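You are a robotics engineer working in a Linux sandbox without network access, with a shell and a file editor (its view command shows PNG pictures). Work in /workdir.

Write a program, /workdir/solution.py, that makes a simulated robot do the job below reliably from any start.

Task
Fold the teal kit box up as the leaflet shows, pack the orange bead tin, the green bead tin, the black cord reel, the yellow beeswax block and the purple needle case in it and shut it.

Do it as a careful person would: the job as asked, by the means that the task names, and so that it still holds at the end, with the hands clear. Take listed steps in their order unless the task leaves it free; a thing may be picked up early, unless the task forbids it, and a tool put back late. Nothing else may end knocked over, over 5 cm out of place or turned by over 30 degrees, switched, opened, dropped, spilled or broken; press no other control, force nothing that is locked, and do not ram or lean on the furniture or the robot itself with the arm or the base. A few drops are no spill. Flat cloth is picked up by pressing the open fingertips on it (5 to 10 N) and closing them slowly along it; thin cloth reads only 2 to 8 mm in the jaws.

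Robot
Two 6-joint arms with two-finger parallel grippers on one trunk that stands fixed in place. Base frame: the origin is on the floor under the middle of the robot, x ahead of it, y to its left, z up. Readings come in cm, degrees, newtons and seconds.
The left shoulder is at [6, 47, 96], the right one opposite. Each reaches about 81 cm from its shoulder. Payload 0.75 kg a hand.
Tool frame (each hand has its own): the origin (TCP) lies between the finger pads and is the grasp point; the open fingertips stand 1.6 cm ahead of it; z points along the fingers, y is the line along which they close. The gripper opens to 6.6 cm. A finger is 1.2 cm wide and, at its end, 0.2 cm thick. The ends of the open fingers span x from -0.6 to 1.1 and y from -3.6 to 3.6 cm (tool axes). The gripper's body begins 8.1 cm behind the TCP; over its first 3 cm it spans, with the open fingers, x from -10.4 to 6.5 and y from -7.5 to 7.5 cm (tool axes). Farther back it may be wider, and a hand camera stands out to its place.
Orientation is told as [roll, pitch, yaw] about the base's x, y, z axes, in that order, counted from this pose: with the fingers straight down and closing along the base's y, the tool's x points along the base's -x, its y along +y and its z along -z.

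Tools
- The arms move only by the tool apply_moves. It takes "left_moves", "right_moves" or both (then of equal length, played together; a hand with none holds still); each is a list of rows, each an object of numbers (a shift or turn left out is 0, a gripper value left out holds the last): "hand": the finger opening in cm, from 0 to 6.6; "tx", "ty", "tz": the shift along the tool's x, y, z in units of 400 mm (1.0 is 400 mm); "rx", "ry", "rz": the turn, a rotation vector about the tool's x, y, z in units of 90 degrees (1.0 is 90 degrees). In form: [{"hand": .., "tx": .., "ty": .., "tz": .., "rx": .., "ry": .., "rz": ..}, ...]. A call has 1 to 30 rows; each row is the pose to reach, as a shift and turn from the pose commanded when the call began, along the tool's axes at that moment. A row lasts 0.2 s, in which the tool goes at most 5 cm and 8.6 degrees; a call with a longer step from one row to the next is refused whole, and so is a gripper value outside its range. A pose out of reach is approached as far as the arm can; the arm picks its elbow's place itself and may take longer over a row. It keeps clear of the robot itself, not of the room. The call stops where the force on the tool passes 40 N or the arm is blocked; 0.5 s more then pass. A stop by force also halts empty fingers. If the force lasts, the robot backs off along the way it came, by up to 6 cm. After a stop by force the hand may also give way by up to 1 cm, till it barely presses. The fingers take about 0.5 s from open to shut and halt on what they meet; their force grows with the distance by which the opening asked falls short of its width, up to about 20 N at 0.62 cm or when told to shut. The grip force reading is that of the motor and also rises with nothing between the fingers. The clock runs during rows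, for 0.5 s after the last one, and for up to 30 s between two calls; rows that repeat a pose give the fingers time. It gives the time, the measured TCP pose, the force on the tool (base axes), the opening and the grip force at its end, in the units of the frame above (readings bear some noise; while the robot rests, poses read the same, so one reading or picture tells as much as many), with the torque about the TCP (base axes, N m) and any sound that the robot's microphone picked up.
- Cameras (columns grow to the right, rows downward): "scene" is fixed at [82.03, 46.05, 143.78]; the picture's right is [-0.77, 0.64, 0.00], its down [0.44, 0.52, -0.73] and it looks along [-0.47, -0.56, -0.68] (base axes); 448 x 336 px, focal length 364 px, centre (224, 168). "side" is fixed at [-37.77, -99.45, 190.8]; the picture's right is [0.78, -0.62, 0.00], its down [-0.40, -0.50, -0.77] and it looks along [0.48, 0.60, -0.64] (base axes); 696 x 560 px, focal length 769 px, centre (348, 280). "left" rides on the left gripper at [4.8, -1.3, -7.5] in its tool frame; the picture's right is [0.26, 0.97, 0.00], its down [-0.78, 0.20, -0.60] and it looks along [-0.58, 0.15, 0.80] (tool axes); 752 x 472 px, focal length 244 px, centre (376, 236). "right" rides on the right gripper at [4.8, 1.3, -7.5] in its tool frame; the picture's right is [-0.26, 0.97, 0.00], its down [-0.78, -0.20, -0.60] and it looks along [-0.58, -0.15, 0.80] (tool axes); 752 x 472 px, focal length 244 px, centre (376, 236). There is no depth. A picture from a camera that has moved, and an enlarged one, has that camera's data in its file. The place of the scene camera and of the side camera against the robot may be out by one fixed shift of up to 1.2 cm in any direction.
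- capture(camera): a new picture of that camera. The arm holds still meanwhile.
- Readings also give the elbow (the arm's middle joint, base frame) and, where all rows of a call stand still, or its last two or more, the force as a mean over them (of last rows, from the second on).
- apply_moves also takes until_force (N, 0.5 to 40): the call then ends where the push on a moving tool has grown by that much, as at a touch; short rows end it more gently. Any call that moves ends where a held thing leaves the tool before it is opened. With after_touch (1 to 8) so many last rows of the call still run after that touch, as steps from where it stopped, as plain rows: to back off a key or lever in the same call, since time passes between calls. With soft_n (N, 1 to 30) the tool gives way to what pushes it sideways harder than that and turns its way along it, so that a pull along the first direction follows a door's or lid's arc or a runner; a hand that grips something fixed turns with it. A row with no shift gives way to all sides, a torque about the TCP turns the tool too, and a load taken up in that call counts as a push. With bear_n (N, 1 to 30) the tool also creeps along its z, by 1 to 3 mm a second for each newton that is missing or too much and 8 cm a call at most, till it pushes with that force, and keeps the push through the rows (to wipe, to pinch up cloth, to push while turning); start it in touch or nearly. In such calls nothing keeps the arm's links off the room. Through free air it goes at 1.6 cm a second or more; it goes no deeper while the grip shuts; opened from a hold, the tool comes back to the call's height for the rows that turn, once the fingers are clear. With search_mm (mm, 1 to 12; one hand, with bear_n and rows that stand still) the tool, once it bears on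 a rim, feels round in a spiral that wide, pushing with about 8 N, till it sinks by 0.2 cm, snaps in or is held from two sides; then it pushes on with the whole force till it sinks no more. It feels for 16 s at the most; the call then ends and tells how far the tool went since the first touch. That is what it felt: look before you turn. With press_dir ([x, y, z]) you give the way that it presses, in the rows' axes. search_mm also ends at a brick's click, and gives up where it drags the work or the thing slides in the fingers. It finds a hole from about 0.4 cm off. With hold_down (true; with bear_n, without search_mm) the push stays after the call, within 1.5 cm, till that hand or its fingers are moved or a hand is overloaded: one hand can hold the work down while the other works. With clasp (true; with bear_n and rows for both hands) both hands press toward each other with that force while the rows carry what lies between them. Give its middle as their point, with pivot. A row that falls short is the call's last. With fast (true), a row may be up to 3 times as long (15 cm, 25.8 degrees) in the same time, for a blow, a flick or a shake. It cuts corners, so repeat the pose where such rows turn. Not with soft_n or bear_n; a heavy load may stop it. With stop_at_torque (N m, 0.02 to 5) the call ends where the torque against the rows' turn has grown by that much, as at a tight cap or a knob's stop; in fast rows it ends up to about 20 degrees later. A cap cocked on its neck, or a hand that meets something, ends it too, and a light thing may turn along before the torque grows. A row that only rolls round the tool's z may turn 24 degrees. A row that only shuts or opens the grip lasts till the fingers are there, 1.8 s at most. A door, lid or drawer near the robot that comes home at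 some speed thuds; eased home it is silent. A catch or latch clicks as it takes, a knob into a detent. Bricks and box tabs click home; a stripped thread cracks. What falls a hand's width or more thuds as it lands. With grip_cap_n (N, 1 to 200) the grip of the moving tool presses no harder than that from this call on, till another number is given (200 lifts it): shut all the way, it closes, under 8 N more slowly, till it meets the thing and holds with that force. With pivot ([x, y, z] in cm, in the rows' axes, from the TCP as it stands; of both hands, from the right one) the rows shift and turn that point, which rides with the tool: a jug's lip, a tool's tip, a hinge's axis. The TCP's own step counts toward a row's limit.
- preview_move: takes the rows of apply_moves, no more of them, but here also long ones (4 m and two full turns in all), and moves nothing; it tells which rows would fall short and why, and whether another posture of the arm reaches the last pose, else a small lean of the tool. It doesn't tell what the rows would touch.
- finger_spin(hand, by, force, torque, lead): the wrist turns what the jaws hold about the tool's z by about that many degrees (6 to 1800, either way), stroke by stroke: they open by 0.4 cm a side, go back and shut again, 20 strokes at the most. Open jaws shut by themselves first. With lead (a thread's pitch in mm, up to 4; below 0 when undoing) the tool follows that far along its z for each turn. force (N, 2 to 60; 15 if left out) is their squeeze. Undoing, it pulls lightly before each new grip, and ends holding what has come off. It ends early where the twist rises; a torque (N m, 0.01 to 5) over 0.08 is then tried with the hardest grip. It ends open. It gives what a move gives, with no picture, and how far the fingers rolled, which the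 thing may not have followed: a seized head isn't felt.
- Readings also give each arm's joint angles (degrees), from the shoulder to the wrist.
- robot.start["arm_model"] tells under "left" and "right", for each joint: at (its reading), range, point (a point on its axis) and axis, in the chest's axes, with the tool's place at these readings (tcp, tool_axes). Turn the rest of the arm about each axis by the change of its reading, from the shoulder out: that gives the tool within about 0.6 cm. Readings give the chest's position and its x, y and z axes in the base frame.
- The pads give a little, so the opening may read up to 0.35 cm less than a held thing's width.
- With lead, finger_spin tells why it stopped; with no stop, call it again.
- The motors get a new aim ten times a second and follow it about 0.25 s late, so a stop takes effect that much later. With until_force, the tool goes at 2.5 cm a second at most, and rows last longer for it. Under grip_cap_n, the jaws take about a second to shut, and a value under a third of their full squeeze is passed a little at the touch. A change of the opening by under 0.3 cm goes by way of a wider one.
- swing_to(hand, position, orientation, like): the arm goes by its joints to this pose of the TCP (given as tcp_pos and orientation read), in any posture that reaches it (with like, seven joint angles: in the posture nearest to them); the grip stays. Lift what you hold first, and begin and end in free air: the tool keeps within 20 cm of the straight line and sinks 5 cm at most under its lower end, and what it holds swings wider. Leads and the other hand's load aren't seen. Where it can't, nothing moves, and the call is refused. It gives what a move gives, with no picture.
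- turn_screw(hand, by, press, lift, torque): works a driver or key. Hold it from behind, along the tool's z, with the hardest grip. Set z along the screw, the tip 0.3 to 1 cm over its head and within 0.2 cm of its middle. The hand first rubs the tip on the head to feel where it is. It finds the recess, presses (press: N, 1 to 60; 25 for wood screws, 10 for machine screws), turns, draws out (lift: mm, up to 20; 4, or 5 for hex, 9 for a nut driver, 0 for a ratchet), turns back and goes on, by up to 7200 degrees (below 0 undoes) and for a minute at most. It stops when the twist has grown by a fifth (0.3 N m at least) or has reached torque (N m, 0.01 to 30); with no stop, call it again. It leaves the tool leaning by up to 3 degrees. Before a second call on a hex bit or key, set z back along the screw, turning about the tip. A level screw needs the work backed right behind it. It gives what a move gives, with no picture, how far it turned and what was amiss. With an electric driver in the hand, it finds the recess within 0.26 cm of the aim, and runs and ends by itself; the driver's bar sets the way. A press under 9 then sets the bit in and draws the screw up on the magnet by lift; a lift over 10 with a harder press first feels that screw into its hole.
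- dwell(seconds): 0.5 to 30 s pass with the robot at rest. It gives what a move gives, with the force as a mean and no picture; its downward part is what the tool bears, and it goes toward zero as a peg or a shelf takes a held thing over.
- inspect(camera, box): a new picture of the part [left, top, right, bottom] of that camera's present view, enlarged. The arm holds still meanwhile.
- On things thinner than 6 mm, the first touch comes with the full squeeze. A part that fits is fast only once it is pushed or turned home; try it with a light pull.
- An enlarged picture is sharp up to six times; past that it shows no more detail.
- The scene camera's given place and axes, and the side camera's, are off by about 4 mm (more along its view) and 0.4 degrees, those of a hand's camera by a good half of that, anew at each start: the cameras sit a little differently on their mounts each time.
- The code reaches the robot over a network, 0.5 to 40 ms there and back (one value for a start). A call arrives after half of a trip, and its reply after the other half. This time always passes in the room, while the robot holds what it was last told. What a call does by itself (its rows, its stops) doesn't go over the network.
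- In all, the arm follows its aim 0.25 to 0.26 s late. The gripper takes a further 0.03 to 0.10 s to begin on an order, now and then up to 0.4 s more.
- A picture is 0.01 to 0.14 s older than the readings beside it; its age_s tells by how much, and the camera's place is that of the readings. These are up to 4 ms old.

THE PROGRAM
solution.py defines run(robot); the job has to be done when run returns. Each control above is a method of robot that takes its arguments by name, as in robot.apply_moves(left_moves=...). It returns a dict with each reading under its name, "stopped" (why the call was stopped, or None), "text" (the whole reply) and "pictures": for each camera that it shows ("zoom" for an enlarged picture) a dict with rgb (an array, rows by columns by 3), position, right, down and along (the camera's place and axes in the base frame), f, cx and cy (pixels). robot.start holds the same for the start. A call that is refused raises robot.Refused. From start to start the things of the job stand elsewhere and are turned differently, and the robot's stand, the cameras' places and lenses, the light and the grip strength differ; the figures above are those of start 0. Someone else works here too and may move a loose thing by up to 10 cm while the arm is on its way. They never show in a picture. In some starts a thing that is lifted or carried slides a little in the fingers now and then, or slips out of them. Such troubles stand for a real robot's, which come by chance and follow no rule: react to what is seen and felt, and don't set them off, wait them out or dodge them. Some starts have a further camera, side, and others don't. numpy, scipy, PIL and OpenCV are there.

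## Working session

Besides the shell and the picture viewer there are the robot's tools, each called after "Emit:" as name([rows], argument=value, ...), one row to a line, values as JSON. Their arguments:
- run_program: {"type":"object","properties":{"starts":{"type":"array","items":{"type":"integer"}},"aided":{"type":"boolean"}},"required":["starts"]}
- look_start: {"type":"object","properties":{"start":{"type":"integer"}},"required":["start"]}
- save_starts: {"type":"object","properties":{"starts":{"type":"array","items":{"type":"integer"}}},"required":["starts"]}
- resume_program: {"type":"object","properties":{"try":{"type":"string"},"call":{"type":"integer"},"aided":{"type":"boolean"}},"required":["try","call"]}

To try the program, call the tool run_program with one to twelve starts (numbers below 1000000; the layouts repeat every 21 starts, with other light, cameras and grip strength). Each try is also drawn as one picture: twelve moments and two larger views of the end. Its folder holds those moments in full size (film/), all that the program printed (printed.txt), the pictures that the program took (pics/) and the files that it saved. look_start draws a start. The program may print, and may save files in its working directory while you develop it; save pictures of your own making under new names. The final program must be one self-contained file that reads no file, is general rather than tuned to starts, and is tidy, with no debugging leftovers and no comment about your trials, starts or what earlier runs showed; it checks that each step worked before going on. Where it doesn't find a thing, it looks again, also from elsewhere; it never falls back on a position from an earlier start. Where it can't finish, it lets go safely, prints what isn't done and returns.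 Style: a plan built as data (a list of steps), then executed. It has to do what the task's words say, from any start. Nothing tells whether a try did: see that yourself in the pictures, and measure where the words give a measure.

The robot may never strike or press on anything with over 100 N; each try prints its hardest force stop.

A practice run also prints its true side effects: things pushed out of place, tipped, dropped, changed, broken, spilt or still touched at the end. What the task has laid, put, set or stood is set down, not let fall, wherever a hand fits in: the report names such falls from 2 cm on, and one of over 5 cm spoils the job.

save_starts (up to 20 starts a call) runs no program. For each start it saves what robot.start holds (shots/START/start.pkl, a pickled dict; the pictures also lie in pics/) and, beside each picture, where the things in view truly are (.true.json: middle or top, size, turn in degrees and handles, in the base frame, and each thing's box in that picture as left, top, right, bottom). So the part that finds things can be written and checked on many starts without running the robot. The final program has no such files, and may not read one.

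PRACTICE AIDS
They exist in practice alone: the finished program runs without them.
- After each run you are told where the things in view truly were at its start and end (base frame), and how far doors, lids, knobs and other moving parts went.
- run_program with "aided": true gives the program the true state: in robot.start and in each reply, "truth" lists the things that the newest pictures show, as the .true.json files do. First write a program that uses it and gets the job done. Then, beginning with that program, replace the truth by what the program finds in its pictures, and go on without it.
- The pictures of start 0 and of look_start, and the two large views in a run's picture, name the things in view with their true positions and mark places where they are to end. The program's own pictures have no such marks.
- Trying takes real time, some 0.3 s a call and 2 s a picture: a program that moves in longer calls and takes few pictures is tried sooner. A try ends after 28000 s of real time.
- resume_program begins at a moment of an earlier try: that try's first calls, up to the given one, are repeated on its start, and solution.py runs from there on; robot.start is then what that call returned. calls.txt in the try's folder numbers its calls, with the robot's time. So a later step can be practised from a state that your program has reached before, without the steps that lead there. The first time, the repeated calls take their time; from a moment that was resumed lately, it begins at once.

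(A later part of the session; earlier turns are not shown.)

```bash
cd /workdir && cat src/e_job.py
```

```text
# ---------------------------------------------------------------- where the box can stand

GRID = np.mgrid[28:59:2, -2:47:2, -180:180:10]
PLACES = GRID.reshape(3, -1).T.astype(float)
PARKS = {'left': Way(np.array([28.0, 48, 108]), FINGERS_DOWN, ZERO),
         'right': Way(np.array([30.0, -46, 108]), FINGERS_DOWN, ZERO)}


def grid_links():
    """Pairs of neighbouring places, and how far the card shifts and turns between them."""
    cells, links = np.indices(GRID.shape[1:]).reshape(3, -1).T, []
    for step in np.mgrid[-1:2, -1:2, -1:2].reshape(3, -1).T[14:]:
        ends = cells + step
        ends[:, 2] %= GRID.shape[3]
        keep = np.flatnonzero(np.all((ends >= 0) & (ends < GRID.shape[1:]), 1))
        links.append((keep, np.ravel_multi_index(ends[keep].T, GRID.shape[1:]), np.tile(step * [2, 2, 2.5], (len(keep), 1))))
    return [np.concatenate(part) for part in zip(*links)]


LINKS = grid_links()


BALANCE, SLUGGISHNESS = np.array([0, 4.5]), 170
WORKPLACE = np.array([38.0, 12.0])


def handles(box):
    """Ways to take hold of the box at the origin: pinching a raised side, or pressing on the flat card."""
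    pinches, spots = [], [BALANCE]
    for side, sign in (('left', -1), ('right', 1)):
        if box[side + ' side'] > 45:
            spot = along_card((2.8, box[side + ' side']), face=0)
            pinches += [Way(on_table(((8.65 + spot[0]) * sign, 1), spot[1]), aim_tool(-UP, X * flip), grip=0) for flip in (1, -1)]
        elif box[side + ' side'] < 8:
            spots += [(10.7 * sign, -8.6), (10.7 * sign, 8.4)]
    return pinches + [Way(on_table(spot, CARD), aim_tool(-UP, Y * flip), grip=0.8)
                      for spot in spots for flip in (1, -1) if len(pinches) < 4]


def trailing(hold):
    """The links that flat card follows when it is dragged by one spot, and so trails behind it."""
    first, _, step = LINKS
    spot, spin = hold.point[:2], np.radians(step[:, 2] * 4)
    lever = spot - BALANCE
    arm = (lever @ [1, 1j]) * np.exp(1j * (np.radians(PLACES[first, 2]) + spin / 2))
    swing = np.imag(np.conj(arm) * (step[:, :2] @ [1, 1j])) + spin * (lever @ spot)
    return abs(swing / (lever @ lever + SLUGGISHNESS) - spin) < 0.035


# ---------------------------------------------------------------- the job

class Job:
    """What is known about the box, the things and the room, and the moves that all tasks share."""

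    def __init__(self, robot):
        self.robot, self.room = robot, Room()
        self.left, self.right = self.arms = Arm(robot, 'left'), Arm(robot, 'right')
        self.left.other, self.right.other = self.right, self.left
        self.box, self.things, self.views, self.maps = None, {}, [], {}
        self.parked, self.stuck = set(), set()
        self.active = self.left

    def note(self, *values):
        pass

    # ------------------------------------------------------------ getting about

    def travel(self, arm, way, alone=True):
        """Goes by the joints to a waypoint in free air, over the lowest arch that clears everything."""
        other = arm.other
        if alone and other.side not in self.parked:
            self.travel(other, PARKS[other.side], alone=False)
            self.parked.add(other.side)
        self.parked.discard(arm.side)
        self.active = arm
        first, last, routes = arm.joints, inverse(arm.side, way.tcp, way.rot)[0], []
        for before, after in ((0, 0), (0, 7), (7, 0), (7, 7), (0, 16), (16, 0), (16, 16), (28, 28)):
            corners = [first, first - np.radians(before) * np.eye(6)[1], last - np.radians(after) * np.eye(6)[1], last]
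            poses = [forward(arm.side, q)[:2] for q in densify(corners, 0.16)]
            room = self.room.clearance(arm.side, *map(np.array, zip(*poses)), self.box)
            spare = min(0, room.min() - min(2, room[0], room[-1]) + 0.3)
            routes.append((spare, [corners[i] for i, lift in ((1, before), (2, after)) if lift]))
            if spare == 0:
                break
        for q in max(routes, key=lambda route: route[0])[1]:
            arm.swing(Way(*forward(arm.side, q)[:2], ZERO))
        arm.swing(way._replace(grip=None, force=ZERO))

    def let_go(self):
        """Opens both hands where they are and draws them back clear of the box."""
        top = self.box.points(EDGES)[:, 2].max() - TABLE if self.box else 0
        for arm in self.arms[::-1]:
            for _ in range(2 * (arm.side not in self.parked)):
                try:
                    arm.rise(arm.way.point[2] - TABLE + 1.2)
                    arm.move(arm.way.shifted(-5 * arm.way.rot[:, 2]))
                    arm.rise(max(12, top + 4))
                    break
                except Trouble:
                    continue

    # ------------------------------------------------------------ looking

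    def shoot(self, arm, points=None):
        if arm.width < WIDE - 0.2:
            arm.move(arm.way.opened(WIDE), hold=1)
        if points is None:
            return View(self.robot.capture(camera=arm.side)['pictures'][arm.side], arm)
        return View(self.robot.inspect(camera=arm.side, box=zoom_box(arm, points))['pictures']['zoom'], arm)

    def visit(self, lookouts, score):
        """Goes to the best lookout that the arm finds a way to."""
        for _ in range(4):
            best = score.argmax()
            try:
                self.travel(lookouts.arm, lookouts.way(best))
                return best
            except Trouble:
                score = score - 9 * (norm(lookouts.joints - lookouts.joints[best], axis=1) < 0.5)
        raise Trouble(f'the {lookouts.arm.side} hand gets to no place to look from')

    def scan(self, arm, area, views, count):
        """Adds pictures until each point of an area has been seen twice from nearby, or for `count` times."""
        spots = area[np.linspace(0, len(area) - 1, 9).astype(int)]
        lookouts = Lookouts(arm, self.room, self.box, spots, (32, 42), (0, 22))
        sees = lookouts.sees(area) & (norm(area - lookouts.eyes[:, None], axis=2) < 48)
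        for _ in range(count):
            seen = sum((np.isfinite(view.colours(area[None])[0, :, 0]) & (norm(area - view.eye, axis=1) < 48)
                        for view in views), np.zeros(len(area)))
            gain = sees @ np.clip(2 - seen, 0, 2) ** 2 / len(area)
            if gain.max() < 0.04:
                break
            self.visit(lookouts, gain - 0.02 * lookouts.effort)
            views.append(self.shoot(arm))

    @staticmethod
    def match_blank(guesses, view):
        """The best fit of the flat blank to one picture whose camera may be well off."""
        fits = []
        for guess in guesses:
            box = refine(guess, [view], guess.state, FLAT_DOUBT, (2.5, 1.6, 0.8, 0.4, 0.2, 0.15), wobble=LOOSE_CAMERA)[0]
            found, due = agreement(box, [view])
            fits.append((found.sum() - 0.4 * due.sum(), found.sum() / max(due.sum(), 60), box, view.match(box, 0.15)))
            view.wobble = np.zeros(6)
            view.pose_camera()
        return max(fits, key=lambda fit: fit[0])[1:]

    def find_blank(self):
        """Finds the flat blank, from high above the table."""
        area = grid_points((22, -10), (11, 15), 4, 0).reshape(-1, 3)
        lookouts = Lookouts(self.left, self.room, None, [on_table((43, y)) for y in (6, 16, 26)], (48,), (0, 15, 25))
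        score = lookouts.sees(area).mean(1) - 0.1 * lookouts.effort
        for _ in range(5):
            used = self.visit(lookouts, score)
            view, scene = self.shoot(self.left), View(self.robot.capture(camera='scene')['pictures']['scene'])
            guesses = search(Box([42, 18] + [0] * (STATE - 2)), [view, scene], 20)
            share, box, match = self.match_blank([fine for guess in guesses for fine in search(guess, [view], 4, 0)], view)
            if share > 0.65:
                return box, match
            score -= 0.5 * (norm(lookouts.joints - lookouts.joints[used], axis=1) < 1)
        raise Trouble("the flat box isn't to be seen")

    def calibrate(self):
        """Learns the arms' zero errors and the cameras' seats from varied pictures of the blank."""
        self.box, first = self.find_blank()
        matches, points = [first], self.box.points(EDGES[::12])
        spots = [self.box.at(x, y) for x, y in ((0, 5), (-9, -6), (9, -6), (-8, 17), (8, 17))]
        for arm, distances, slants in ((self.left, (22, 30), (0, 20, 35)), (self.right, (24, 32, 42), (0, 20, 35, 50))):
            lookouts = Lookouts(arm, self.room, self.box, spots, distances, slants)
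            worth = lookouts.sees(points).mean(1) / norm(lookouts.eyes - points.mean(0), axis=1)
            novelty, chosen = np.full(len(worth), 2.0), []
            for _ in range(7):
                chosen.append((worth * novelty).argmax())
                novelty = np.minimum(novelty, norm((lookouts.joints - lookouts.joints[chosen[-1]]) * [2, 2, 2, 1.3, 1.6, 0.6], axis=1))
            for i in sorted(chosen, key=lambda i: -lookouts.joints[i, 5] * np.sign(arm.joints[5])):
                self.visit(lookouts, -norm(lookouts.joints - lookouts.joints[i], axis=1))
                view = self.shoot(arm)
                share, _, match = self.match_blank(search(self.box, [view], 8, 10), view)
                matches += [match] * int(share > 0.6)
            if sum(match.view.arm is arm for match in matches) < 3:
                raise Trouble(f"the {arm.side} hand's camera doesn't make out the box")
        for scale in (3, 1, 0.3, 0.08):
            self.box = adjust(self.box, matches, self.box.state, FLAT_DOUBT, scale, arms=self.arms)[0]
        for arm in self.arms:
            arm.take_stock()
        self.views = [match.view for match in matches]

    def survey(self):
        """Calibrates, maps the table and finds the five things."""
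        self.calibrate()
        self.scan(self.right, grid_points((25, -26), (11, 11), 4, 0).reshape(-1, 3), self.views, 4)
        self.scan(self.left, grid_points((28, 18), (12, 10), 4, 0).reshape(-1, 3), self.views, 2)
        self.room.chart(self.views, self.box)
        self.spot(THINGS, self.views)
        for thing in THINGS:
            if thing not in self.things:
                self.seek(thing)
        self.room.rightmost = min(place[1] for place in self.things.values())

    def spot(self, things, views):
        """Notes where these things show in the pictures, and tells whether all of them did."""
        top = TopView(views, MAP_POINTS + UP * 1.9, self.room.bare(self.box))
        allowed = (self.room.to_clutter > 1.5) & (MAP_POINTS[..., 0] > 20) & (MAP_POINTS[..., 1] > -32)
        spots = {thing: spot_thing(thing, top, allowed) for thing in things}
        for thing, spot in spots.items():
            if spot is not None:
                like = top.like(thing) * (norm(top.points[..., :2] - spot, axis=2) < thing.radius + 0.3)
                offsets = (top.points[..., :2] - spot) @ [1, 1j]
                self.things[thing] = np.array([*spot, np.degrees(np.angle(np.sum(like * offsets ** 2))) / 2])
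        return all(spot is not None for spot in spots.values())

    def seek(self, thing):
        """Looks for a thing round where it was last seen, then all over the table."""
        middles = [self.things[thing][:2]] * (thing in self.things) + [(42, -10), (42, 12), (42, 32), (38, 52)]
        for middle in middles:
            views = []
            area = grid_points(np.subtract(middle, 16), (9, 9), 4, 0).reshape(-1, 3)
            self.scan(self.left if middle[1] > 5 else self.right, area[(area[:, 0] > 22) & (area[:, 0] < 66)], views, 3)
            if views and self.spot([thing], views):
                return
        raise Trouble(f"the {thing.name} isn't to be found")

    def look(self, expected=None):
        """Fits the model to new pictures; the creases that were worked on may be far from what is expected."""
        expected = expected or {}
        prior = self.box.folded(expected)
        for _ in range(3):
            if self.look_near(prior, list(expected)):
                return
            views = [self.views[-1], View(self.robot.capture(camera='scene')['pictures']['scene'])]
            guesses = [fine for guess in search(prior, views, 24, count=4) for fine in search(guess, views[:1], 4, 10, 1)]
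            fits = [fit_box(guess, views[:1], self.doubt(guess, list(expected)))[0] for guess in guesses]
            prior = prior.moved(max(fits, key=lambda fit: merit(fit, views[:1])).place)
        raise Trouble("the box can't be made out")

    @staticmethod
    def doubt(box, worked, bent=3):
        """How far each part of the state may be off."""
        doubt = {name: bent if box[name] > 20 else 3 if abs(box[name]) > 0.5 or bent > 3 else 0.05 for name in NAMES[1:]}
        doubt.update({name: (40, 9)[name == 'inner wall'] for name in worked})
        if box['front wall'] > UPRIGHT:
            doubt.update({'wall top': 1, 'inner wall': 1})
        return np.array([3, 3, 10, *doubt.values()], float)

    def look_near(self, prior, worked):
        """Takes pictures of where the box should be until the model fits them; False if it never does."""
        moved = CARRIED[EDGE_PANEL][:, [NAMES.index(name) for name in worked]].any(1)
        outline, focus = prior.points(EDGES[::10]), prior.points(EDGES[moved | ~moved.any()][::4])
        lookouts = Lookouts(self.left, self.room, prior, [outline.mean(0), (outline.mean(0) + focus.mean(0)) / 2], (30, 37), (0, 17, 32))
        score = (lookouts.sees(outline).mean(1) + lookouts.sees(focus).mean(1) - 0.07 * lookouts.effort
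                 - 0.006 * norm(lookouts.eyes - focus.mean(0), axis=1) - 0.5 * lookouts.sights[:, 2])
        self.views = []
        for count in range(4):
            used = self.visit(lookouts, score)
            score -= 0.6 * (lookouts.sights @ lookouts.sights[used] > cos(26))
            self.views = self.views[-2:] + [self.shoot(self.left, outline if count < 2 else None)]
            fits = [fit_box(prior, self.views, self.doubt(prior, worked))]
            if fits[0][2] < 0.8:
                fits += [fit_box(guess, self.views, self.doubt(prior, worked, (3, 9)[count > 1]))
                         for start in [prior] + [self.box] * (count > 0) for guess in search(start, self.views, 12, 30, 1)]
            box, spread, share = max(fits, key=lambda fit: merit(fit[0], self.views))
            self.note('look', count, share, spread[[SLOT[name] for name in worked]])
            if share > 0.8 - 0.07 * count and all(spread[SLOT[name]] < 1.2 + 2 * count for name in worked if name in SEEN_WELL):
                self.update(box.folded(LOCKED) if box['front wall'] > UPRIGHT else box)
                return True
        return False

    def update(self, box):
        """Takes a new state of the box; what is packed goes along with it."""
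        for thing in filter(self.inside, self.things):
            self.things[thing][:2] = box.at(*(on_table(self.things[thing]) - self.box.origin) @ self.box.axes)[:2]
        self.box = box
< truncated lines 275-293 >
... (gap < 1.5) * (1 + 40 * (thing in self.stuck))
                    for thing, gap in self.gaps(points, places).items()), np.zeros(len(places)))

    def fitness(self, task, box, places):
        """The leeway that a task has at each place of the box, for each of its choices."""
        box = box.moved(ZERO)
        return np.array([np.min([self.room.leeway_at(side, ways, places) for side, ways in task.course(box, choice).items()]
                                + [np.full(len(places), 9.0)], 0) for choice in task.choices])

    def workspace(self, task):
        """The card, the hands' low parts in a task and what else it needs free, for the box at the origin."""
        box = self.box.moved(ZERO)
        hands = [way.tcp + WHOLE_HAND @ way.rot.T for ways in task.course(box, task.choices[0]).values() for way in ways]
        return np.concatenate([box.points(FACES), task.KEEP_FREE, *[hand[hand[:, 2] < TABLE + 3] for hand in hands]])

    def ready(self, task):
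        here = self.box.place[None]
        return (self.fitness(task, self.box, here).max() > 0.3 and self.room.gap_at(self.box, here)[0] > -1.5
                and self.crowding(self.workspace(task), here)[0] < 40)

    def choose_route(self, tasks):
        """The cheapest way to a place that suits the next tasks: its first hold and stretch, and all its places."""
        box, count = self.box, len(PLACES)
        gap = self.room.gap_at(box, PLACES)
        toll = 1 + 25 * np.clip(1.5 - gap, 0, 9) + 1.5 * self.crowding(box.moved(ZERO).points(FACES), PLACES)
        holds, links, starts = [(arm, hold) for arm in self.arms for hold in handles(box)], [], []
        here = norm(wrap(PLACES - box.place) * [1, 1, 0.25], axis=1)
        for k, (arm, hold) in enumerate(holds):
            held = self.room.leeway_at(arm.side, [hold, hold.shifted(UP * 6)], np.vstack([PLACES, box.place])) > 0.6
            usable = held[LINKS[0]] & held[LINKS[1]] & (trailing(hold) if hold.grip else True)
            first, last, step = (part[usable] for part in LINKS)
            length = norm(step * [1, 1, 2 if hold.grip else 1], axis=1) * (1 + (arm is self.right))
            links.append((first + k * count, last + k * count, length * (toll[first] + toll[last]) / 4))
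            cells = np.flatnonzero(held[:-1])
            links.append((cells + k * count, cells + len(holds) * count, np.full(len(cells), 22.0)))
            if held[-1] and here[cells].min() < 4:
                starts.append(k * count + cells[here[cells].argmin()])
        if not starts:
            raise Trouble('the box is out of reach')
        first, last, cost = (np.concatenate(part) for part in zip(*links))
        graph = sparse.csr_matrix((cost, (first, last)), shape=(count * (len(holds) + 1),) * 2)
        costs, sources, _ = csgraph.dijkstra(graph, False, starts, return_predecessors=True, min_only=True)
        worth, still = np.zeros(count), np.ones(count, bool)
        for i, task in enumerate(tasks[:7]):
            if task not in self.maps:
                self.maps[task] = np.minimum(self.fitness(task, box, PLACES).max(0), self.room.gap_at(box, PLACES) + 0.5)
            still &= self.maps[task] > (1.2 if i else 0.8)
            worth += still * (22 + 3 * np.minimum(self.maps[task], 3)) * bool(task.course(box, 1))
            box = box.folded(task.outcome)
        worth += (14 * np.minimum(self.maps[tasks[0]], 3) - 1e4 * (self.maps[tasks[0]] <= 0.8) - 3 * toll
                  - 18 * self.crowding(self.workspace(tasks[0]), PLACES))
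        totals = costs - np.tile(worth, len(holds) + 1)
        nodes = [totals.argmin()]
        if totals[nodes[0]] > 5e3:
            raise Trouble(f'there is no room to work on the {tasks[0].name}')
        while sources[nodes[0]] >= 0:
            nodes.insert(0, sources[nodes[0]])
        self.note('route', PLACES[nodes[-1] % count], self.maps[tasks[0]][nodes[-1] % count], costs[nodes[-1]], len({node // count for node in nodes}))
        holds_used, cells = np.divmod(nodes, count)
        return *holds[holds_used[0]], PLACES[cells[np.cumprod(holds_used == holds_used[0]) > 0]], PLACES[cells]

    def slide(self, arm, hold, places):
        """Slides the box through places."""
        first = hold.placed(self.box.place)
        path = [hold.placed(place) for place in places[min(1, len(places) - 1):]]
        self.travel(arm, first.shifted(UP * 7))
        if hold.grip:
            arm.settle(first.shifted(UP * 1.2), within=0.3, tries=1)
            arm.move(first, step=0.5)
            arm.bear(first, press=7, hold=3)
            arm.bear(*path, press=7, hold=3)
            self.note('dragged', hold.point[:2], places[-1], path[-1].point - arm.where().point)
            arm.bear(path[-1].shifted((path[-1].point - arm.where().point) * [1, 1, 0]), press=7, hold=3)
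            arm.way = arm.where()
        else:
            arm.move(first.shifted(UP * 4).opened(4.5), first.opened(4.5), hold=1)
            arm.move(first, hold=2)
            if arm.width < 0.08:
                return arm.rise(9)
            arm.move(*[way.shifted(UP * 0.15) for way in [first] + path], angle=7)
            arm.move(path[-1], hold=1)
            arm.move(path[-1].opened(4.5), hold=1)
        arm.rise(9)
        self.update(self.box.moved(places[-1]))

    def clear_away(self, task, places):
        """Puts aside what is in the way of the box at these places and of the task at the last; tells if anything was."""
        card, workspace = self.box.moved(ZERO).points(FACES), self.workspace(task)
        uses = [(card, place) for place in places[2:]] + [(workspace, places[-1])]
        blocking = {thing: None for points, place in uses for thing, gap in self.gaps(points, place[None]).items() if gap < 0.9}
        taken = np.concatenate([points @ turn(UP * place[2]).T + place * [1, 1, 0] for points, place in [(card, self.box.place)] + uses])
        for thing in blocking:
            if thing in self.stuck:
                raise Trouble(f"the {thing.name} is in the box's way")
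            spots = self.free_spots(thing, taken)
            spots[:, 3] += 0.5 * abs(norm(spots[:, :2] - WORKPLACE, axis=1) - task.ASIDE)
            self.note('aside', thing.name, len(spots))
            if not self.transfer(thing, spots, 0):
                self.stuck.add(thing)
        return bool(blocking)

    def make_ready(self, tasks):
        """Brings the box to a place where the first task can be done, and tells how to do it there."""
        task, self.stuck = tasks[0], set()
        for _ in range(14):
            if not self.ready(task):
                arm, hold, stretch, route = self.choose_route(tasks)
                if not self.clear_away(task, route):
                    self.slide(arm, hold, stretch)
                    self.stuck = set()
            elif not self.clear_away(task, self.box.place[None]):
                return task.choices[self.fitness(task, self.box, self.box.place[None]).argmax()]
            self.look()
        raise Trouble(f"the box doesn't get to a place for the {task.name}")

    # ------------------------------------------------------------ moving the things

    def free_spots(self, thing, taken):
        """Places on the table for a thing, as rows of x, y, direction and cost."""
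        spots = grid_points((29, self.room.rightmost), (13, int((66 - self.room.rightmost) / 2.5)), 2.5, 0).reshape(-1, 3)
        others = np.array([on_table(place) for other, place in self.things.items() if other is not thing])
        room = np.minimum.reduce([distance_to(spots, taken) - 1, distance_to(spots, others) - 1.5,
                                  lookup(self.room.to_clutter, spots) - 1]) - thing.radius
        return np.array([(x, y, angle, -min(spare, 4)) for (x, y, _), spare in zip(spots, room) if spare > 1.5
                         for angle in range(0, 360, 45)]).reshape(-1, 4)

    def grasps(self, thing, arm):
        """Ways to grasp the thing where it lies, for the thing at the origin, each with its cost."""
        place = self.things[thing]
        others = [(on_table(spot), other.radius * 0.9) for other, spot in self.things.items() if other is not thing]
        card, options = self.box.points(FACES), []
        low_card = card[card[:, 2] < TABLE + 6]
        for closing in range(0, 360, 15 if thing.length == thing.width else 90):
            across = thing.width if closing % 180 else thing.length
            opening = min(WIDE, across + 2)
            tips = on_table(place) + np.outer([1, -1], level(place[2] + closing)) * (opening / 2 + 0.4)
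            room = min(distance_to(tips, low_card).min() - 0.5, *[norm(tips - at, axis=1).min() - radius for at, radius in others])
            for lean in (0, -12, 12, -24, 24, -35, 35):
                way = Way(on_table(ZERO, 0.55 + 0.6 * abs(sin(lean))), turn(level(closing) * lean) @ aim_tool(-UP, level(closing)), grip=opening)
                spare = self.room.leeway_at(arm.side, [way, way.shifted(UP * 7)], place[None])[0]
                if spare > 0.4:
                    options.append((abs(lean) / 8 + 4 * (across > thing.width) - min(spare, 2.5) - 3 * min(room, 1.5), closing, way))
        return options

    def choose_transfer(self, thing, targets, floor):
        """The arm, the grasp and the target for the cheapest way of moving a thing to one of the targets."""
        options, place, card = [], self.things[thing], self.box.points(EDGES)
        for arm in self.arms:
            grasps = sorted(self.grasps(thing, arm), key=lambda option: option[0])
            for cost, closing, way in grasps[:None if floor else 12]:
                places = targets[:, :3] - UP * (closing + 90 if thing.length == thing.width else 0)
                spare = self.room.leeway_at(arm.side, [way, way.shifted(UP * 6)], places)
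                costs = cost + targets[:, 3] - np.minimum(spare, 2.5) + abs(wrap(places[:, 2] - place[2])) / 120
                if not (floor and closing % 180 == 0 and thing.length != thing.width):
                    options += [(costs[i] + (arm is self.right), arm, way, places[i]) for i in np.argsort(costs) if spare[i] > 0.4][:6]
        for _, arm, way, target in sorted(options, key=lambda option: option[0])[:150]:
            for height, above, beside in [(5.4, 0.45, 0.3)] if floor else [(3.0, 1.2, 1.5), (6.2, 1.2, 1.5)]:
                ends = [way.shifted(UP * height).placed(spot) for spot in (place, target)]
                path = between(*ends, 1.5, 20)
                room = self.room.clearance(arm.side, np.array([w.tcp for w in path]), np.array([w.rot for w in path]), self.box, 0)
                high = np.vstack([card[card[:, 2] > TABLE + height - above], ZERO])
                if room.min() > -0.1 and distance_to(np.array([w.point for w in path]), high).min() > thing.radius + beside:
                    return arm, way, target, height
        return None

    def transfer(self, thing, targets, floor):
        """Moves a thing to the best of some targets; False if no hand can get it to any of them."""
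        for count in range(5):
            choice = self.choose_transfer(thing, targets, floor) if len(targets) else None
            if not choice:
                return False
            arm, way, target, height = choice
            before = self.things[thing]
            self.travel(arm, way.placed(before).shifted(UP * 7))
            view = self.shoot(arm)
            seen = measure_thing(thing, view, before[:2], self.room.bare(self.box))
            self.note('measured', arm.side, before, seen, target)
            if seen is None:
                in_view = self.spot([thing], [view])
                if not in_view:
                    self.seek(thing)
                if not (in_view and count):
                    continue
                seen = self.things[thing]
            seen[2] = before[2] + wrap(seen[2] - before[2], 90) * (thing.length != thing.width)
            self.things[thing] = seen
            if norm(seen[:2] - before[:2]) < 1.5 and abs(seen[2] - before[2]) < 20:
                break
        else:
            raise Trouble(f"the {thing.name} can't be made out")
        self.carry(arm, thing, way.placed(self.things[thing]), way.placed(target).shifted(UP * floor), height - floor)
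        self.things[thing] = target.copy()
        return True

    def carry(self, arm, thing, pick, put, height):
        """Picks a thing up, carries it low and sets it down."""
        arm.settle(pick.shifted(UP * 2.6), within=0.15)
        arm.move(pick, step=1, hold=1)
        arm.move(pick.opened(0), hold=3, grip_cap_n=12)
        width, above = arm.width, put.shifted(UP * height).opened(0)
        for way in (None, pick._replace(point=np.append(pick.point[:2], above.point[2]), grip=0), above):
            if way:
                arm.move(way, step=2.2)
            self.note('carry', arm.width)
            if not thing.width - 0.5 < arm.width < thing.length + 0.3:
                raise Trouble(f"the {thing.name} isn't in the hand")
        arm.settle(above, within=0.15)
        arm.move(put.opened(0), step=1, hold=2)
        arm.move(put.opened(width + 0.9), hold=2, grip_cap_n=200)
        arm.move(put.shifted(UP * 6).opened(None))
        arm.rise(10)

    # ------------------------------------------------------------ carrying out the plan

    def attempt(self, tasks):
        """One go at the first of the tasks, and a look at what came of it."""
        task = tasks[0]
        try:
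            choice = self.make_ready(tasks)
            expected = task.attempt(self, choice) or {}
        except Trouble as trouble:
            print(f'{task.name}: {trouble}')
            self.let_go()
            expected = {}
        self.look({name: expected.get(name, self.box[name]) for name in task.outcome})
        if isinstance(task, Pack) and not self.spot([task.thing], self.views):
            self.seek(task.thing)

    def carry_out(self, tasks, later):
        """Works on a step's tasks, the handiest first, until all are done."""
        tries = {task: task.tries for task in tasks}
        while pending := [task for task in tasks if not task.done(self)]:
            pending.sort(key=lambda task: (tries[task] == task.tries, not self.ready(task)))
            if not tries[pending[0]]:
                raise Trouble(f"the {pending[0].name} doesn't stay as it should")
            tries[pending[0]] -= 1
            self.attempt(pending + later)


FLAT_DOUBT = np.array([20, 20, 30] + [0.01] * (STATE - 3))
LOOSE_CAMERA = np.array([2, 2, 2, 0.06, 0.06, 0.06])
SEEN_WELL = [name for name in NAMES if name not in ('wall top', 'inner wall', 'flap')]


def run(robot):
    job, plan = Job(robot), make_plan()
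    try:
        job.survey()
        while plan:
            job.carry_out(plan[0][1], [task for _, tasks in plan[1:] for task in tasks])
            plan.pop(0)
    except Trouble as trouble:
        print(f'Stopped, because {trouble}. Not done: ' + '; '.join(text for text, _ in plan) + '.')
        job.let_go()
```

```bash
cd /workdir && cat src/a_core.py
```

```text
"""Folds a flat mailer box, packs five things in it and shuts it.

The left hand folds; the right hand steadies the box and fetches far things. A model of the
box (its place and the angle of every crease) is fitted to the hand cameras' pictures after
each step, and a step is repeated until the model shows that it is done.
Lengths are in cm, angles in degrees (joint angles in radians), forces in newtons.
"""
import re
from typing import NamedTuple

import cv2
import numpy as np
from scipy import ndimage, sparse
from scipy.sparse import csgraph
from scipy.spatial import KDTree
from scipy.spatial.transform import Rotation

# ---------------------------------------------------------------- geometry

TABLE = 74.0
CARD = 0.28
X, Y, UP = np.eye(3)
ZERO = np.zeros(3)
norm = np.linalg.norm


class Trouble(Exception):
    """A step can't be carried out as things stand."""


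def sin(angle):
    return np.sin(np.radians(angle))


def cos(angle):
    return np.cos(np.radians(angle))


def heading(angle):
    return np.array([cos(angle), sin(angle)])


def bearing(vector):
    return np.degrees(np.arctan2(vector[1], vector[0]))


def wrap(angle, half=180.0):
    return (angle + half) % (2 * half) - half


def turn(vector):
    """Rotation matrices of rotation vectors in degrees."""
    return Rotation.from_rotvec(np.radians(vector)).as_matrix()


def turn_between(first, second):
    """The rotation vector, in the first frame's axes, that leads to the second."""
    return np.degrees(Rotation.from_matrix(first.T @ second).as_rotvec())


def aim_tool(along, closing):
    """Tool axes with the fingers along one direction, closing along another."""
    z = along / norm(along)
    y = closing - z * (closing @ z)
    y = y / norm(y)
    return np.column_stack([np.cross(y, z), y, z])


def level(angle):
    return np.array([cos(angle), sin(angle), 0])


def on_table(place, height=0.0):
    return np.array([place[0], place[1], TABLE + height])


def densify(table, steps):
    """Rows between those of a table, so that no column changes by more than its step."""
    table, rows = np.array(table, float), []
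    for first, last in zip(table, table[1:]):
        count = int(np.ceil(max(abs(last - first) / steps)))
        rows += list(np.linspace(first, last, count + 1)[:-1])
    return rows + [table[-1]]


# ---------------------------------------------------------------- the arms

SHOULDER = {'left': np.array([6.0, 47, 96]), 'right': np.array([6.0, -47, 96])}
UPPER_ARM = np.array([5.955, 0, 30])
FOREARM = 30.0
HAND = 19.97
FLANGE = np.array([[0, 0, 1.0], [0, 1, 0], [-1, 0, 0]])
FINGERS_DOWN = np.diag([-1.0, 1, -1])
JOINT_LOW = np.radians([-172, -101, 5, -172, 12, -172])
JOINT_HIGH = np.radians([172, 68, 175, 172, 124, 172])
JOINT_STIFFNESS = np.array([80, 160, 240, 60, 200, 10.0])
JOINT_FRICTION = np.radians([0.27, 0.79, 0.44, 0.13, 0.1, 0.32])
JOINT_SAG = np.radians([0, 0.17, 0.18, 1.1, 0.3, 0])
TIP = 1.69
TIPS = UP * TIP
WIDE = 6.6


def forward(side, q):
    """TCP, tool axes, and a point and the direction of each joint's axis."""
    frames = [np.eye(3)]
    for axis, angle in zip((UP, Y, Y, X, Y, X), np.degrees(q) - [0, 0, 90, 0, 0, 0]):
        frames.append(frames[-1] @ turn(axis * angle))
    shoulder = SHOULDER[side]
    elbow = shoulder + frames[2] @ UPPER_ARM
    wrist = elbow + frames[3][:, 0] * FOREARM
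    axes = np.array([frame[:, i] for frame, i in zip(frames, (2, 1, 1, 0, 1, 0))])
    points = np.array([shoulder, shoulder, elbow, wrist, wrist, wrist])
    return wrist + frames[6][:, 0] * HAND, frames[6] @ FLANGE, points, axes


def inverse(side, tcp, rot):
    """Joint angles and the wrist's distance from the shoulder, for one pose or many."""
    w = tcp - rot[..., 2] * HAND - SHOULDER[side]
    upper, slant = norm(UPPER_ARM), np.arctan2(UPPER_ARM[0], UPPER_ARM[2])
    stretch = norm(w, axis=-1)
    d = np.clip(stretch, 5, upper + FOREARM - 0.01)
    waist = np.arctan2(w[..., 1], w[..., 0])
    lift = (np.arctan2(norm(w[..., :2], axis=-1), w[..., 2]) - slant
            - np.arccos((upper ** 2 + d ** 2 - FOREARM ** 2) / (2 * upper * d)))
    elbow = np.pi + slant - np.arccos((upper ** 2 + FOREARM ** 2 - d ** 2) / (2 * upper * FOREARM))
    forearm = Rotation.from_euler('ZY', np.stack([waist, lift + elbow - np.pi / 2], -1)).as_matrix()
    m = np.swapaxes(forearm, -1, -2) @ rot @ FLANGE.T
    return np.stack([waist, lift, elbow, np.arctan2(m[..., 1, 0], -m[..., 2, 0]),
                     np.arccos(np.clip(m[..., 0, 0], -1, 1)),
                     np.arctan2(m[..., 0, 1], m[..., 0, 2])], -1), stretch


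class Way(NamedTuple):
    """A waypoint: the point `tip` of the tool is at `point` and pushes with `force`."""
    point: np.ndarray
    rot: np.ndarray
    tip: np.ndarray = TIPS
    grip: float = None
    force: np.ndarray = ZERO

    @property
    def tcp(self):
        return self.point - self.rot @ self.tip

    def shifted(self, by):
        return self._replace(point=self.point + by)

    def pushing(self, force):
        return self._replace(force=force)

    def opened(self, grip):
        return self._replace(grip=grip)

    def placed(self, place):
        """This waypoint when what it belongs to is moved from the origin to (x, y, yaw)."""
        axes = turn(UP * place[2])
        return self._replace(point=axes @ self.point + [place[0], place[1], 0], rot=axes @ self.rot)


def between(first, last, step, angle):
    """Evenly spaced waypoints that lead from one to another."""
    start = first.tcp + first.rot @ last.tip
    spin = turn_between(first.rot, last.rot)
    count = int(np.ceil(max(norm(last.point - start) / step, norm(spin) / angle,
                            norm(last.force - first.force) / 6, 0.5)))
    return [Way(start + (last.point - start) * t, first.rot @ turn(spin * t), last.tip, last.grip,
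                first.force + (last.force - first.force) * t)
            for t in np.arange(1, count + 1) / count]


class Arm:
    """One arm, driven in true coordinates: zero errors, sag, friction and give are allowed for."""

    def __init__(self, robot, side):
        self.robot, self.side, self.reply = robot, side, robot.start
        self.signs = np.array([-1, 1, 1, -1, 1, -1]) if side == 'left' else np.ones(6)
        self.errors = np.zeros(12)  # six joint zeros, then the camera's shift and turn
        self.heard, self.grip, self.other = [], WIDE, None
        tcp, rot = self.read_pose()
        picture = robot.start['pictures'][side]
        self.mount = rot.T @ (picture['position'] - tcp), rot.T @ camera_axes(picture)
        self.take_stock()

    def read_pose(self):
        angles = self.reply[self.side + '_orientation']
        rot = Rotation.from_euler('xyz', angles, degrees=True).as_matrix() @ FINGERS_DOWN
        return np.array(self.reply[self.side + '_tcp_pos']), rot

    @property
    def joints(self):
        return inverse(self.side, *self.read_pose())[0] + self.errors[:6]

    @property
    def width(self):
        return self.reply[self.side + '_gripper_width']

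    @property
    def squeeze(self):
        return self.reply[self.side + '_gripper_force']

    @property
    def load(self):
        return self.reply[self.side + '_contact_force'][2]

    def where(self, tip=TIPS):
        """The waypoint at which the tool really is."""
        tcp, rot = forward(self.side, self.joints)[:2]
        return Way(tcp + rot @ tip, rot, tip)

    def take_stock(self):
        """Starts anew from the measured pose, as the robot does after a stop."""
        self.way, self.goal, self.sent = self.where(), self.joints, Way(*self.read_pose(), ZERO)
        self.sliding, self.trim = np.zeros(6), np.zeros(6)

    def command(self, way, follow=True):
        """The pose to order so that the tool comes to rest at this waypoint."""
        q = inverse(self.side, way.tcp, way.rot)[0] + self.trim
        _, rot, points, axes = forward(self.side, q)
        torque = np.sum(axes * np.cross(way.point - points, way.force), 1) / 100
        if follow:
            self.sliding = np.clip(self.sliding + wrap(np.degrees(q - self.goal)) / 0.15, -1, 1)
            if norm(way.force) > 1:
                self.sliding[1:3] = np.clip(torque[1:3] / 0.6, -1, 1)
        self.goal = q
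        masses = ((0.8, (points[1] + points[2]) / 2, 2), (0.7, 0.45 * points[2] + 0.55 * points[3], 3),
                  (0.75, points[3] + rot @ [-1, 0, 7], 6))
        weight = sum(mass * np.sum(axes * np.cross(centre - points, -UP), 1) * (np.arange(6) < carriers)
                     for mass, centre, carriers in masses) * 0.0981
        order = (q - self.errors[:6] + JOINT_FRICTION * self.sliding - JOINT_SAG * weight
                 + torque / JOINT_STIFFNESS)
        return Way(*forward(self.side, order)[:2], ZERO, way.grip)

    def call(self, name, **arguments):
        self.reply = getattr(self.robot, name)(**arguments)
        self.heard.append(str(self.reply.get('heard')))
        return self.reply['stopped']

    def swing(self, way):
        """Goes by the joints to a waypoint in free air."""
        self.goal, self.trim = self.joints, np.zeros(6)
        order = self.command(way)
        angles = Rotation.from_matrix(order.rot @ FINGERS_DOWN).as_euler('xyz', degrees=True)
        like = np.degrees(np.insert(self.goal * self.signs, 2, 0))
        try:
            stopped = self.call('swing_to', hand=self.side, position=order.point.tolist(),
                                orientation=angles.tolist(), like=like.tolist())
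        except self.robot.Refused as refusal:
            self.take_stock()
            raise Trouble(f'the {self.side} arm finds no way: {refusal}')
        self.way, self.sent = way, order
        if stopped:
            self.take_stock()
            raise Trouble(stopped)

    def send(self, orders, **options):
        """Plays ordered poses as rows; a stop because the jaws lost touch is no mishap."""
        steps, last = [], self.sent
        for order in orders:
            steps += between(last, order, 4.7, 8.2)
            last = order
        while steps:
            rows, batch, steps = [], steps[:30], steps[30:]
            for order in batch:
                shift = self.sent.rot.T @ (order.point - self.sent.point) / 40
                spin = turn_between(self.sent.rot, order.rot) / 90
                rows.append(dict(zip(('tx', 'ty', 'tz', 'rx', 'ry', 'rz'), map(float, (*shift, *spin)))))
                if order.grip is not None and abs(order.grip - self.grip) > 0.3 * (0 < order.grip < WIDE):
                    self.grip = rows[-1]['hand'] = float(np.clip(order.grip, 0, WIDE))
            if 'bear_n' in options:
                options.update(press_dir=(self.sent.rot.T @ -UP).tolist(), hold_down=True)
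            stopped = self.call('apply_moves', **{self.side + '_moves': rows}, **options)
            self.sent = batch[-1]
            if stopped:
                row, load = re.search(r'row (\d+)', stopped), self.other.load
                self.grip, self.other.reply = np.inf, self.reply
                if not (row and 'held thing' in stopped):
                    self.take_stock()
                    self.other.take_stock()
                    raise Trouble(stopped)
                self.other.press_again(load)
                self.sent, rest = Way(*self.read_pose(), ZERO), batch[int(row[1]) - 1:] + steps
                if 'bear_n' in options:
                    rest = [order.shifted(UP * (self.sent.point - rest[0].point)[2]) for order in rest + rest[-1:] * 3]
                steps = between(self.sent, rest[0], 4.7, 8.2) + rest[1:]

    def press_again(self, load):
        """Takes up its push again after a stop of the other arm has ended it."""
        self.sent = Way(*self.read_pose(), ZERO)
        for count in range(2 * (norm(self.way.force) > 1)):
            if count and self.load > load - 3:
                break
            self.sent = self.sent.shifted(UP * count * min(1.5, (load - self.load) / 7))
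            self.send([self.command(self.way, False)] * 2)

    def spread(self, ways, step, angle):
        path = []
        for way in ways:
            path += between(path[-1] if path else self.way, way, step, angle)
        return path

    def move(self, *ways, hold=0, step=2.5, angle=6, **options):
        """Follows waypoints in straight lines and stays for `hold` more rows."""
        path = self.spread(ways, step, angle)
        orders = [self.command(way) for way in path]
        self.way = path[-1]
        self.send(orders + orders[-1:] * hold, **options)

    def bear(self, *ways, press, pull=ZERO, hold=0, **options):
        """Follows waypoints while the robot keeps the tool pressed down with a set force."""
        before, force = self.way.force, pull - UP * press
        path = self.spread([way.pushing(before) for way in ways], 3, 6)
        path += path[-1:] * hold
        orders = []
        for i, way in enumerate(path):
            plain = self.command(way, False)
            order = self.command(way.pushing(before + (force - before) * min(1, (i + 1) / min(3, len(path)))), False)
            orders.append(order.shifted(UP * (plain.point - order.point + (plain.rot - order.rot) @ way.tip)[2]))
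        self.send(orders, bear_n=press, **options)
        last = path[-1]
        self.way = last.shifted(UP * (self.where(last.tip).point - last.point)[2]).pushing(force)
        self.sent = self.command(self.way)

    def settle(self, *ways, within=0.1, tries=3, **options):
        """Moves to a waypoint, then corrects what the readings show to be left over."""
        self.move(*ways, hold=1, **options)
        way = self.way
        for _ in range(tries):
            if norm(way.point - self.where(way.tip).point) < within:
                break
            left_over = inverse(self.side, way.tcp, way.rot)[0] - self.joints
            self.trim = np.clip(self.trim + 0.8 * left_over, -0.05, 0.05)
            self.move(way, hold=1)

    def rise(self, height):
        """Lets go, lifts the fingertips to this height over the table and opens the hand."""
        way = self.way.pushing(ZERO).opened(min(WIDE, self.width + 0.9))
        lift = max(0, TABLE + height - way.point[2])
        self.move(way, way.shifted(UP * lift * 0.7), way.shifted(UP * lift).opened(WIDE),
                  step=3, hold=1, grip_cap_n=200)

    def wait(self, seconds):
        self.call('dwell', seconds=seconds)


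def camera_axes(picture):
    axes = np.column_stack([picture['right'], picture['down'], picture['along']])
    return Rotation.from_matrix(axes).as_matrix()
```

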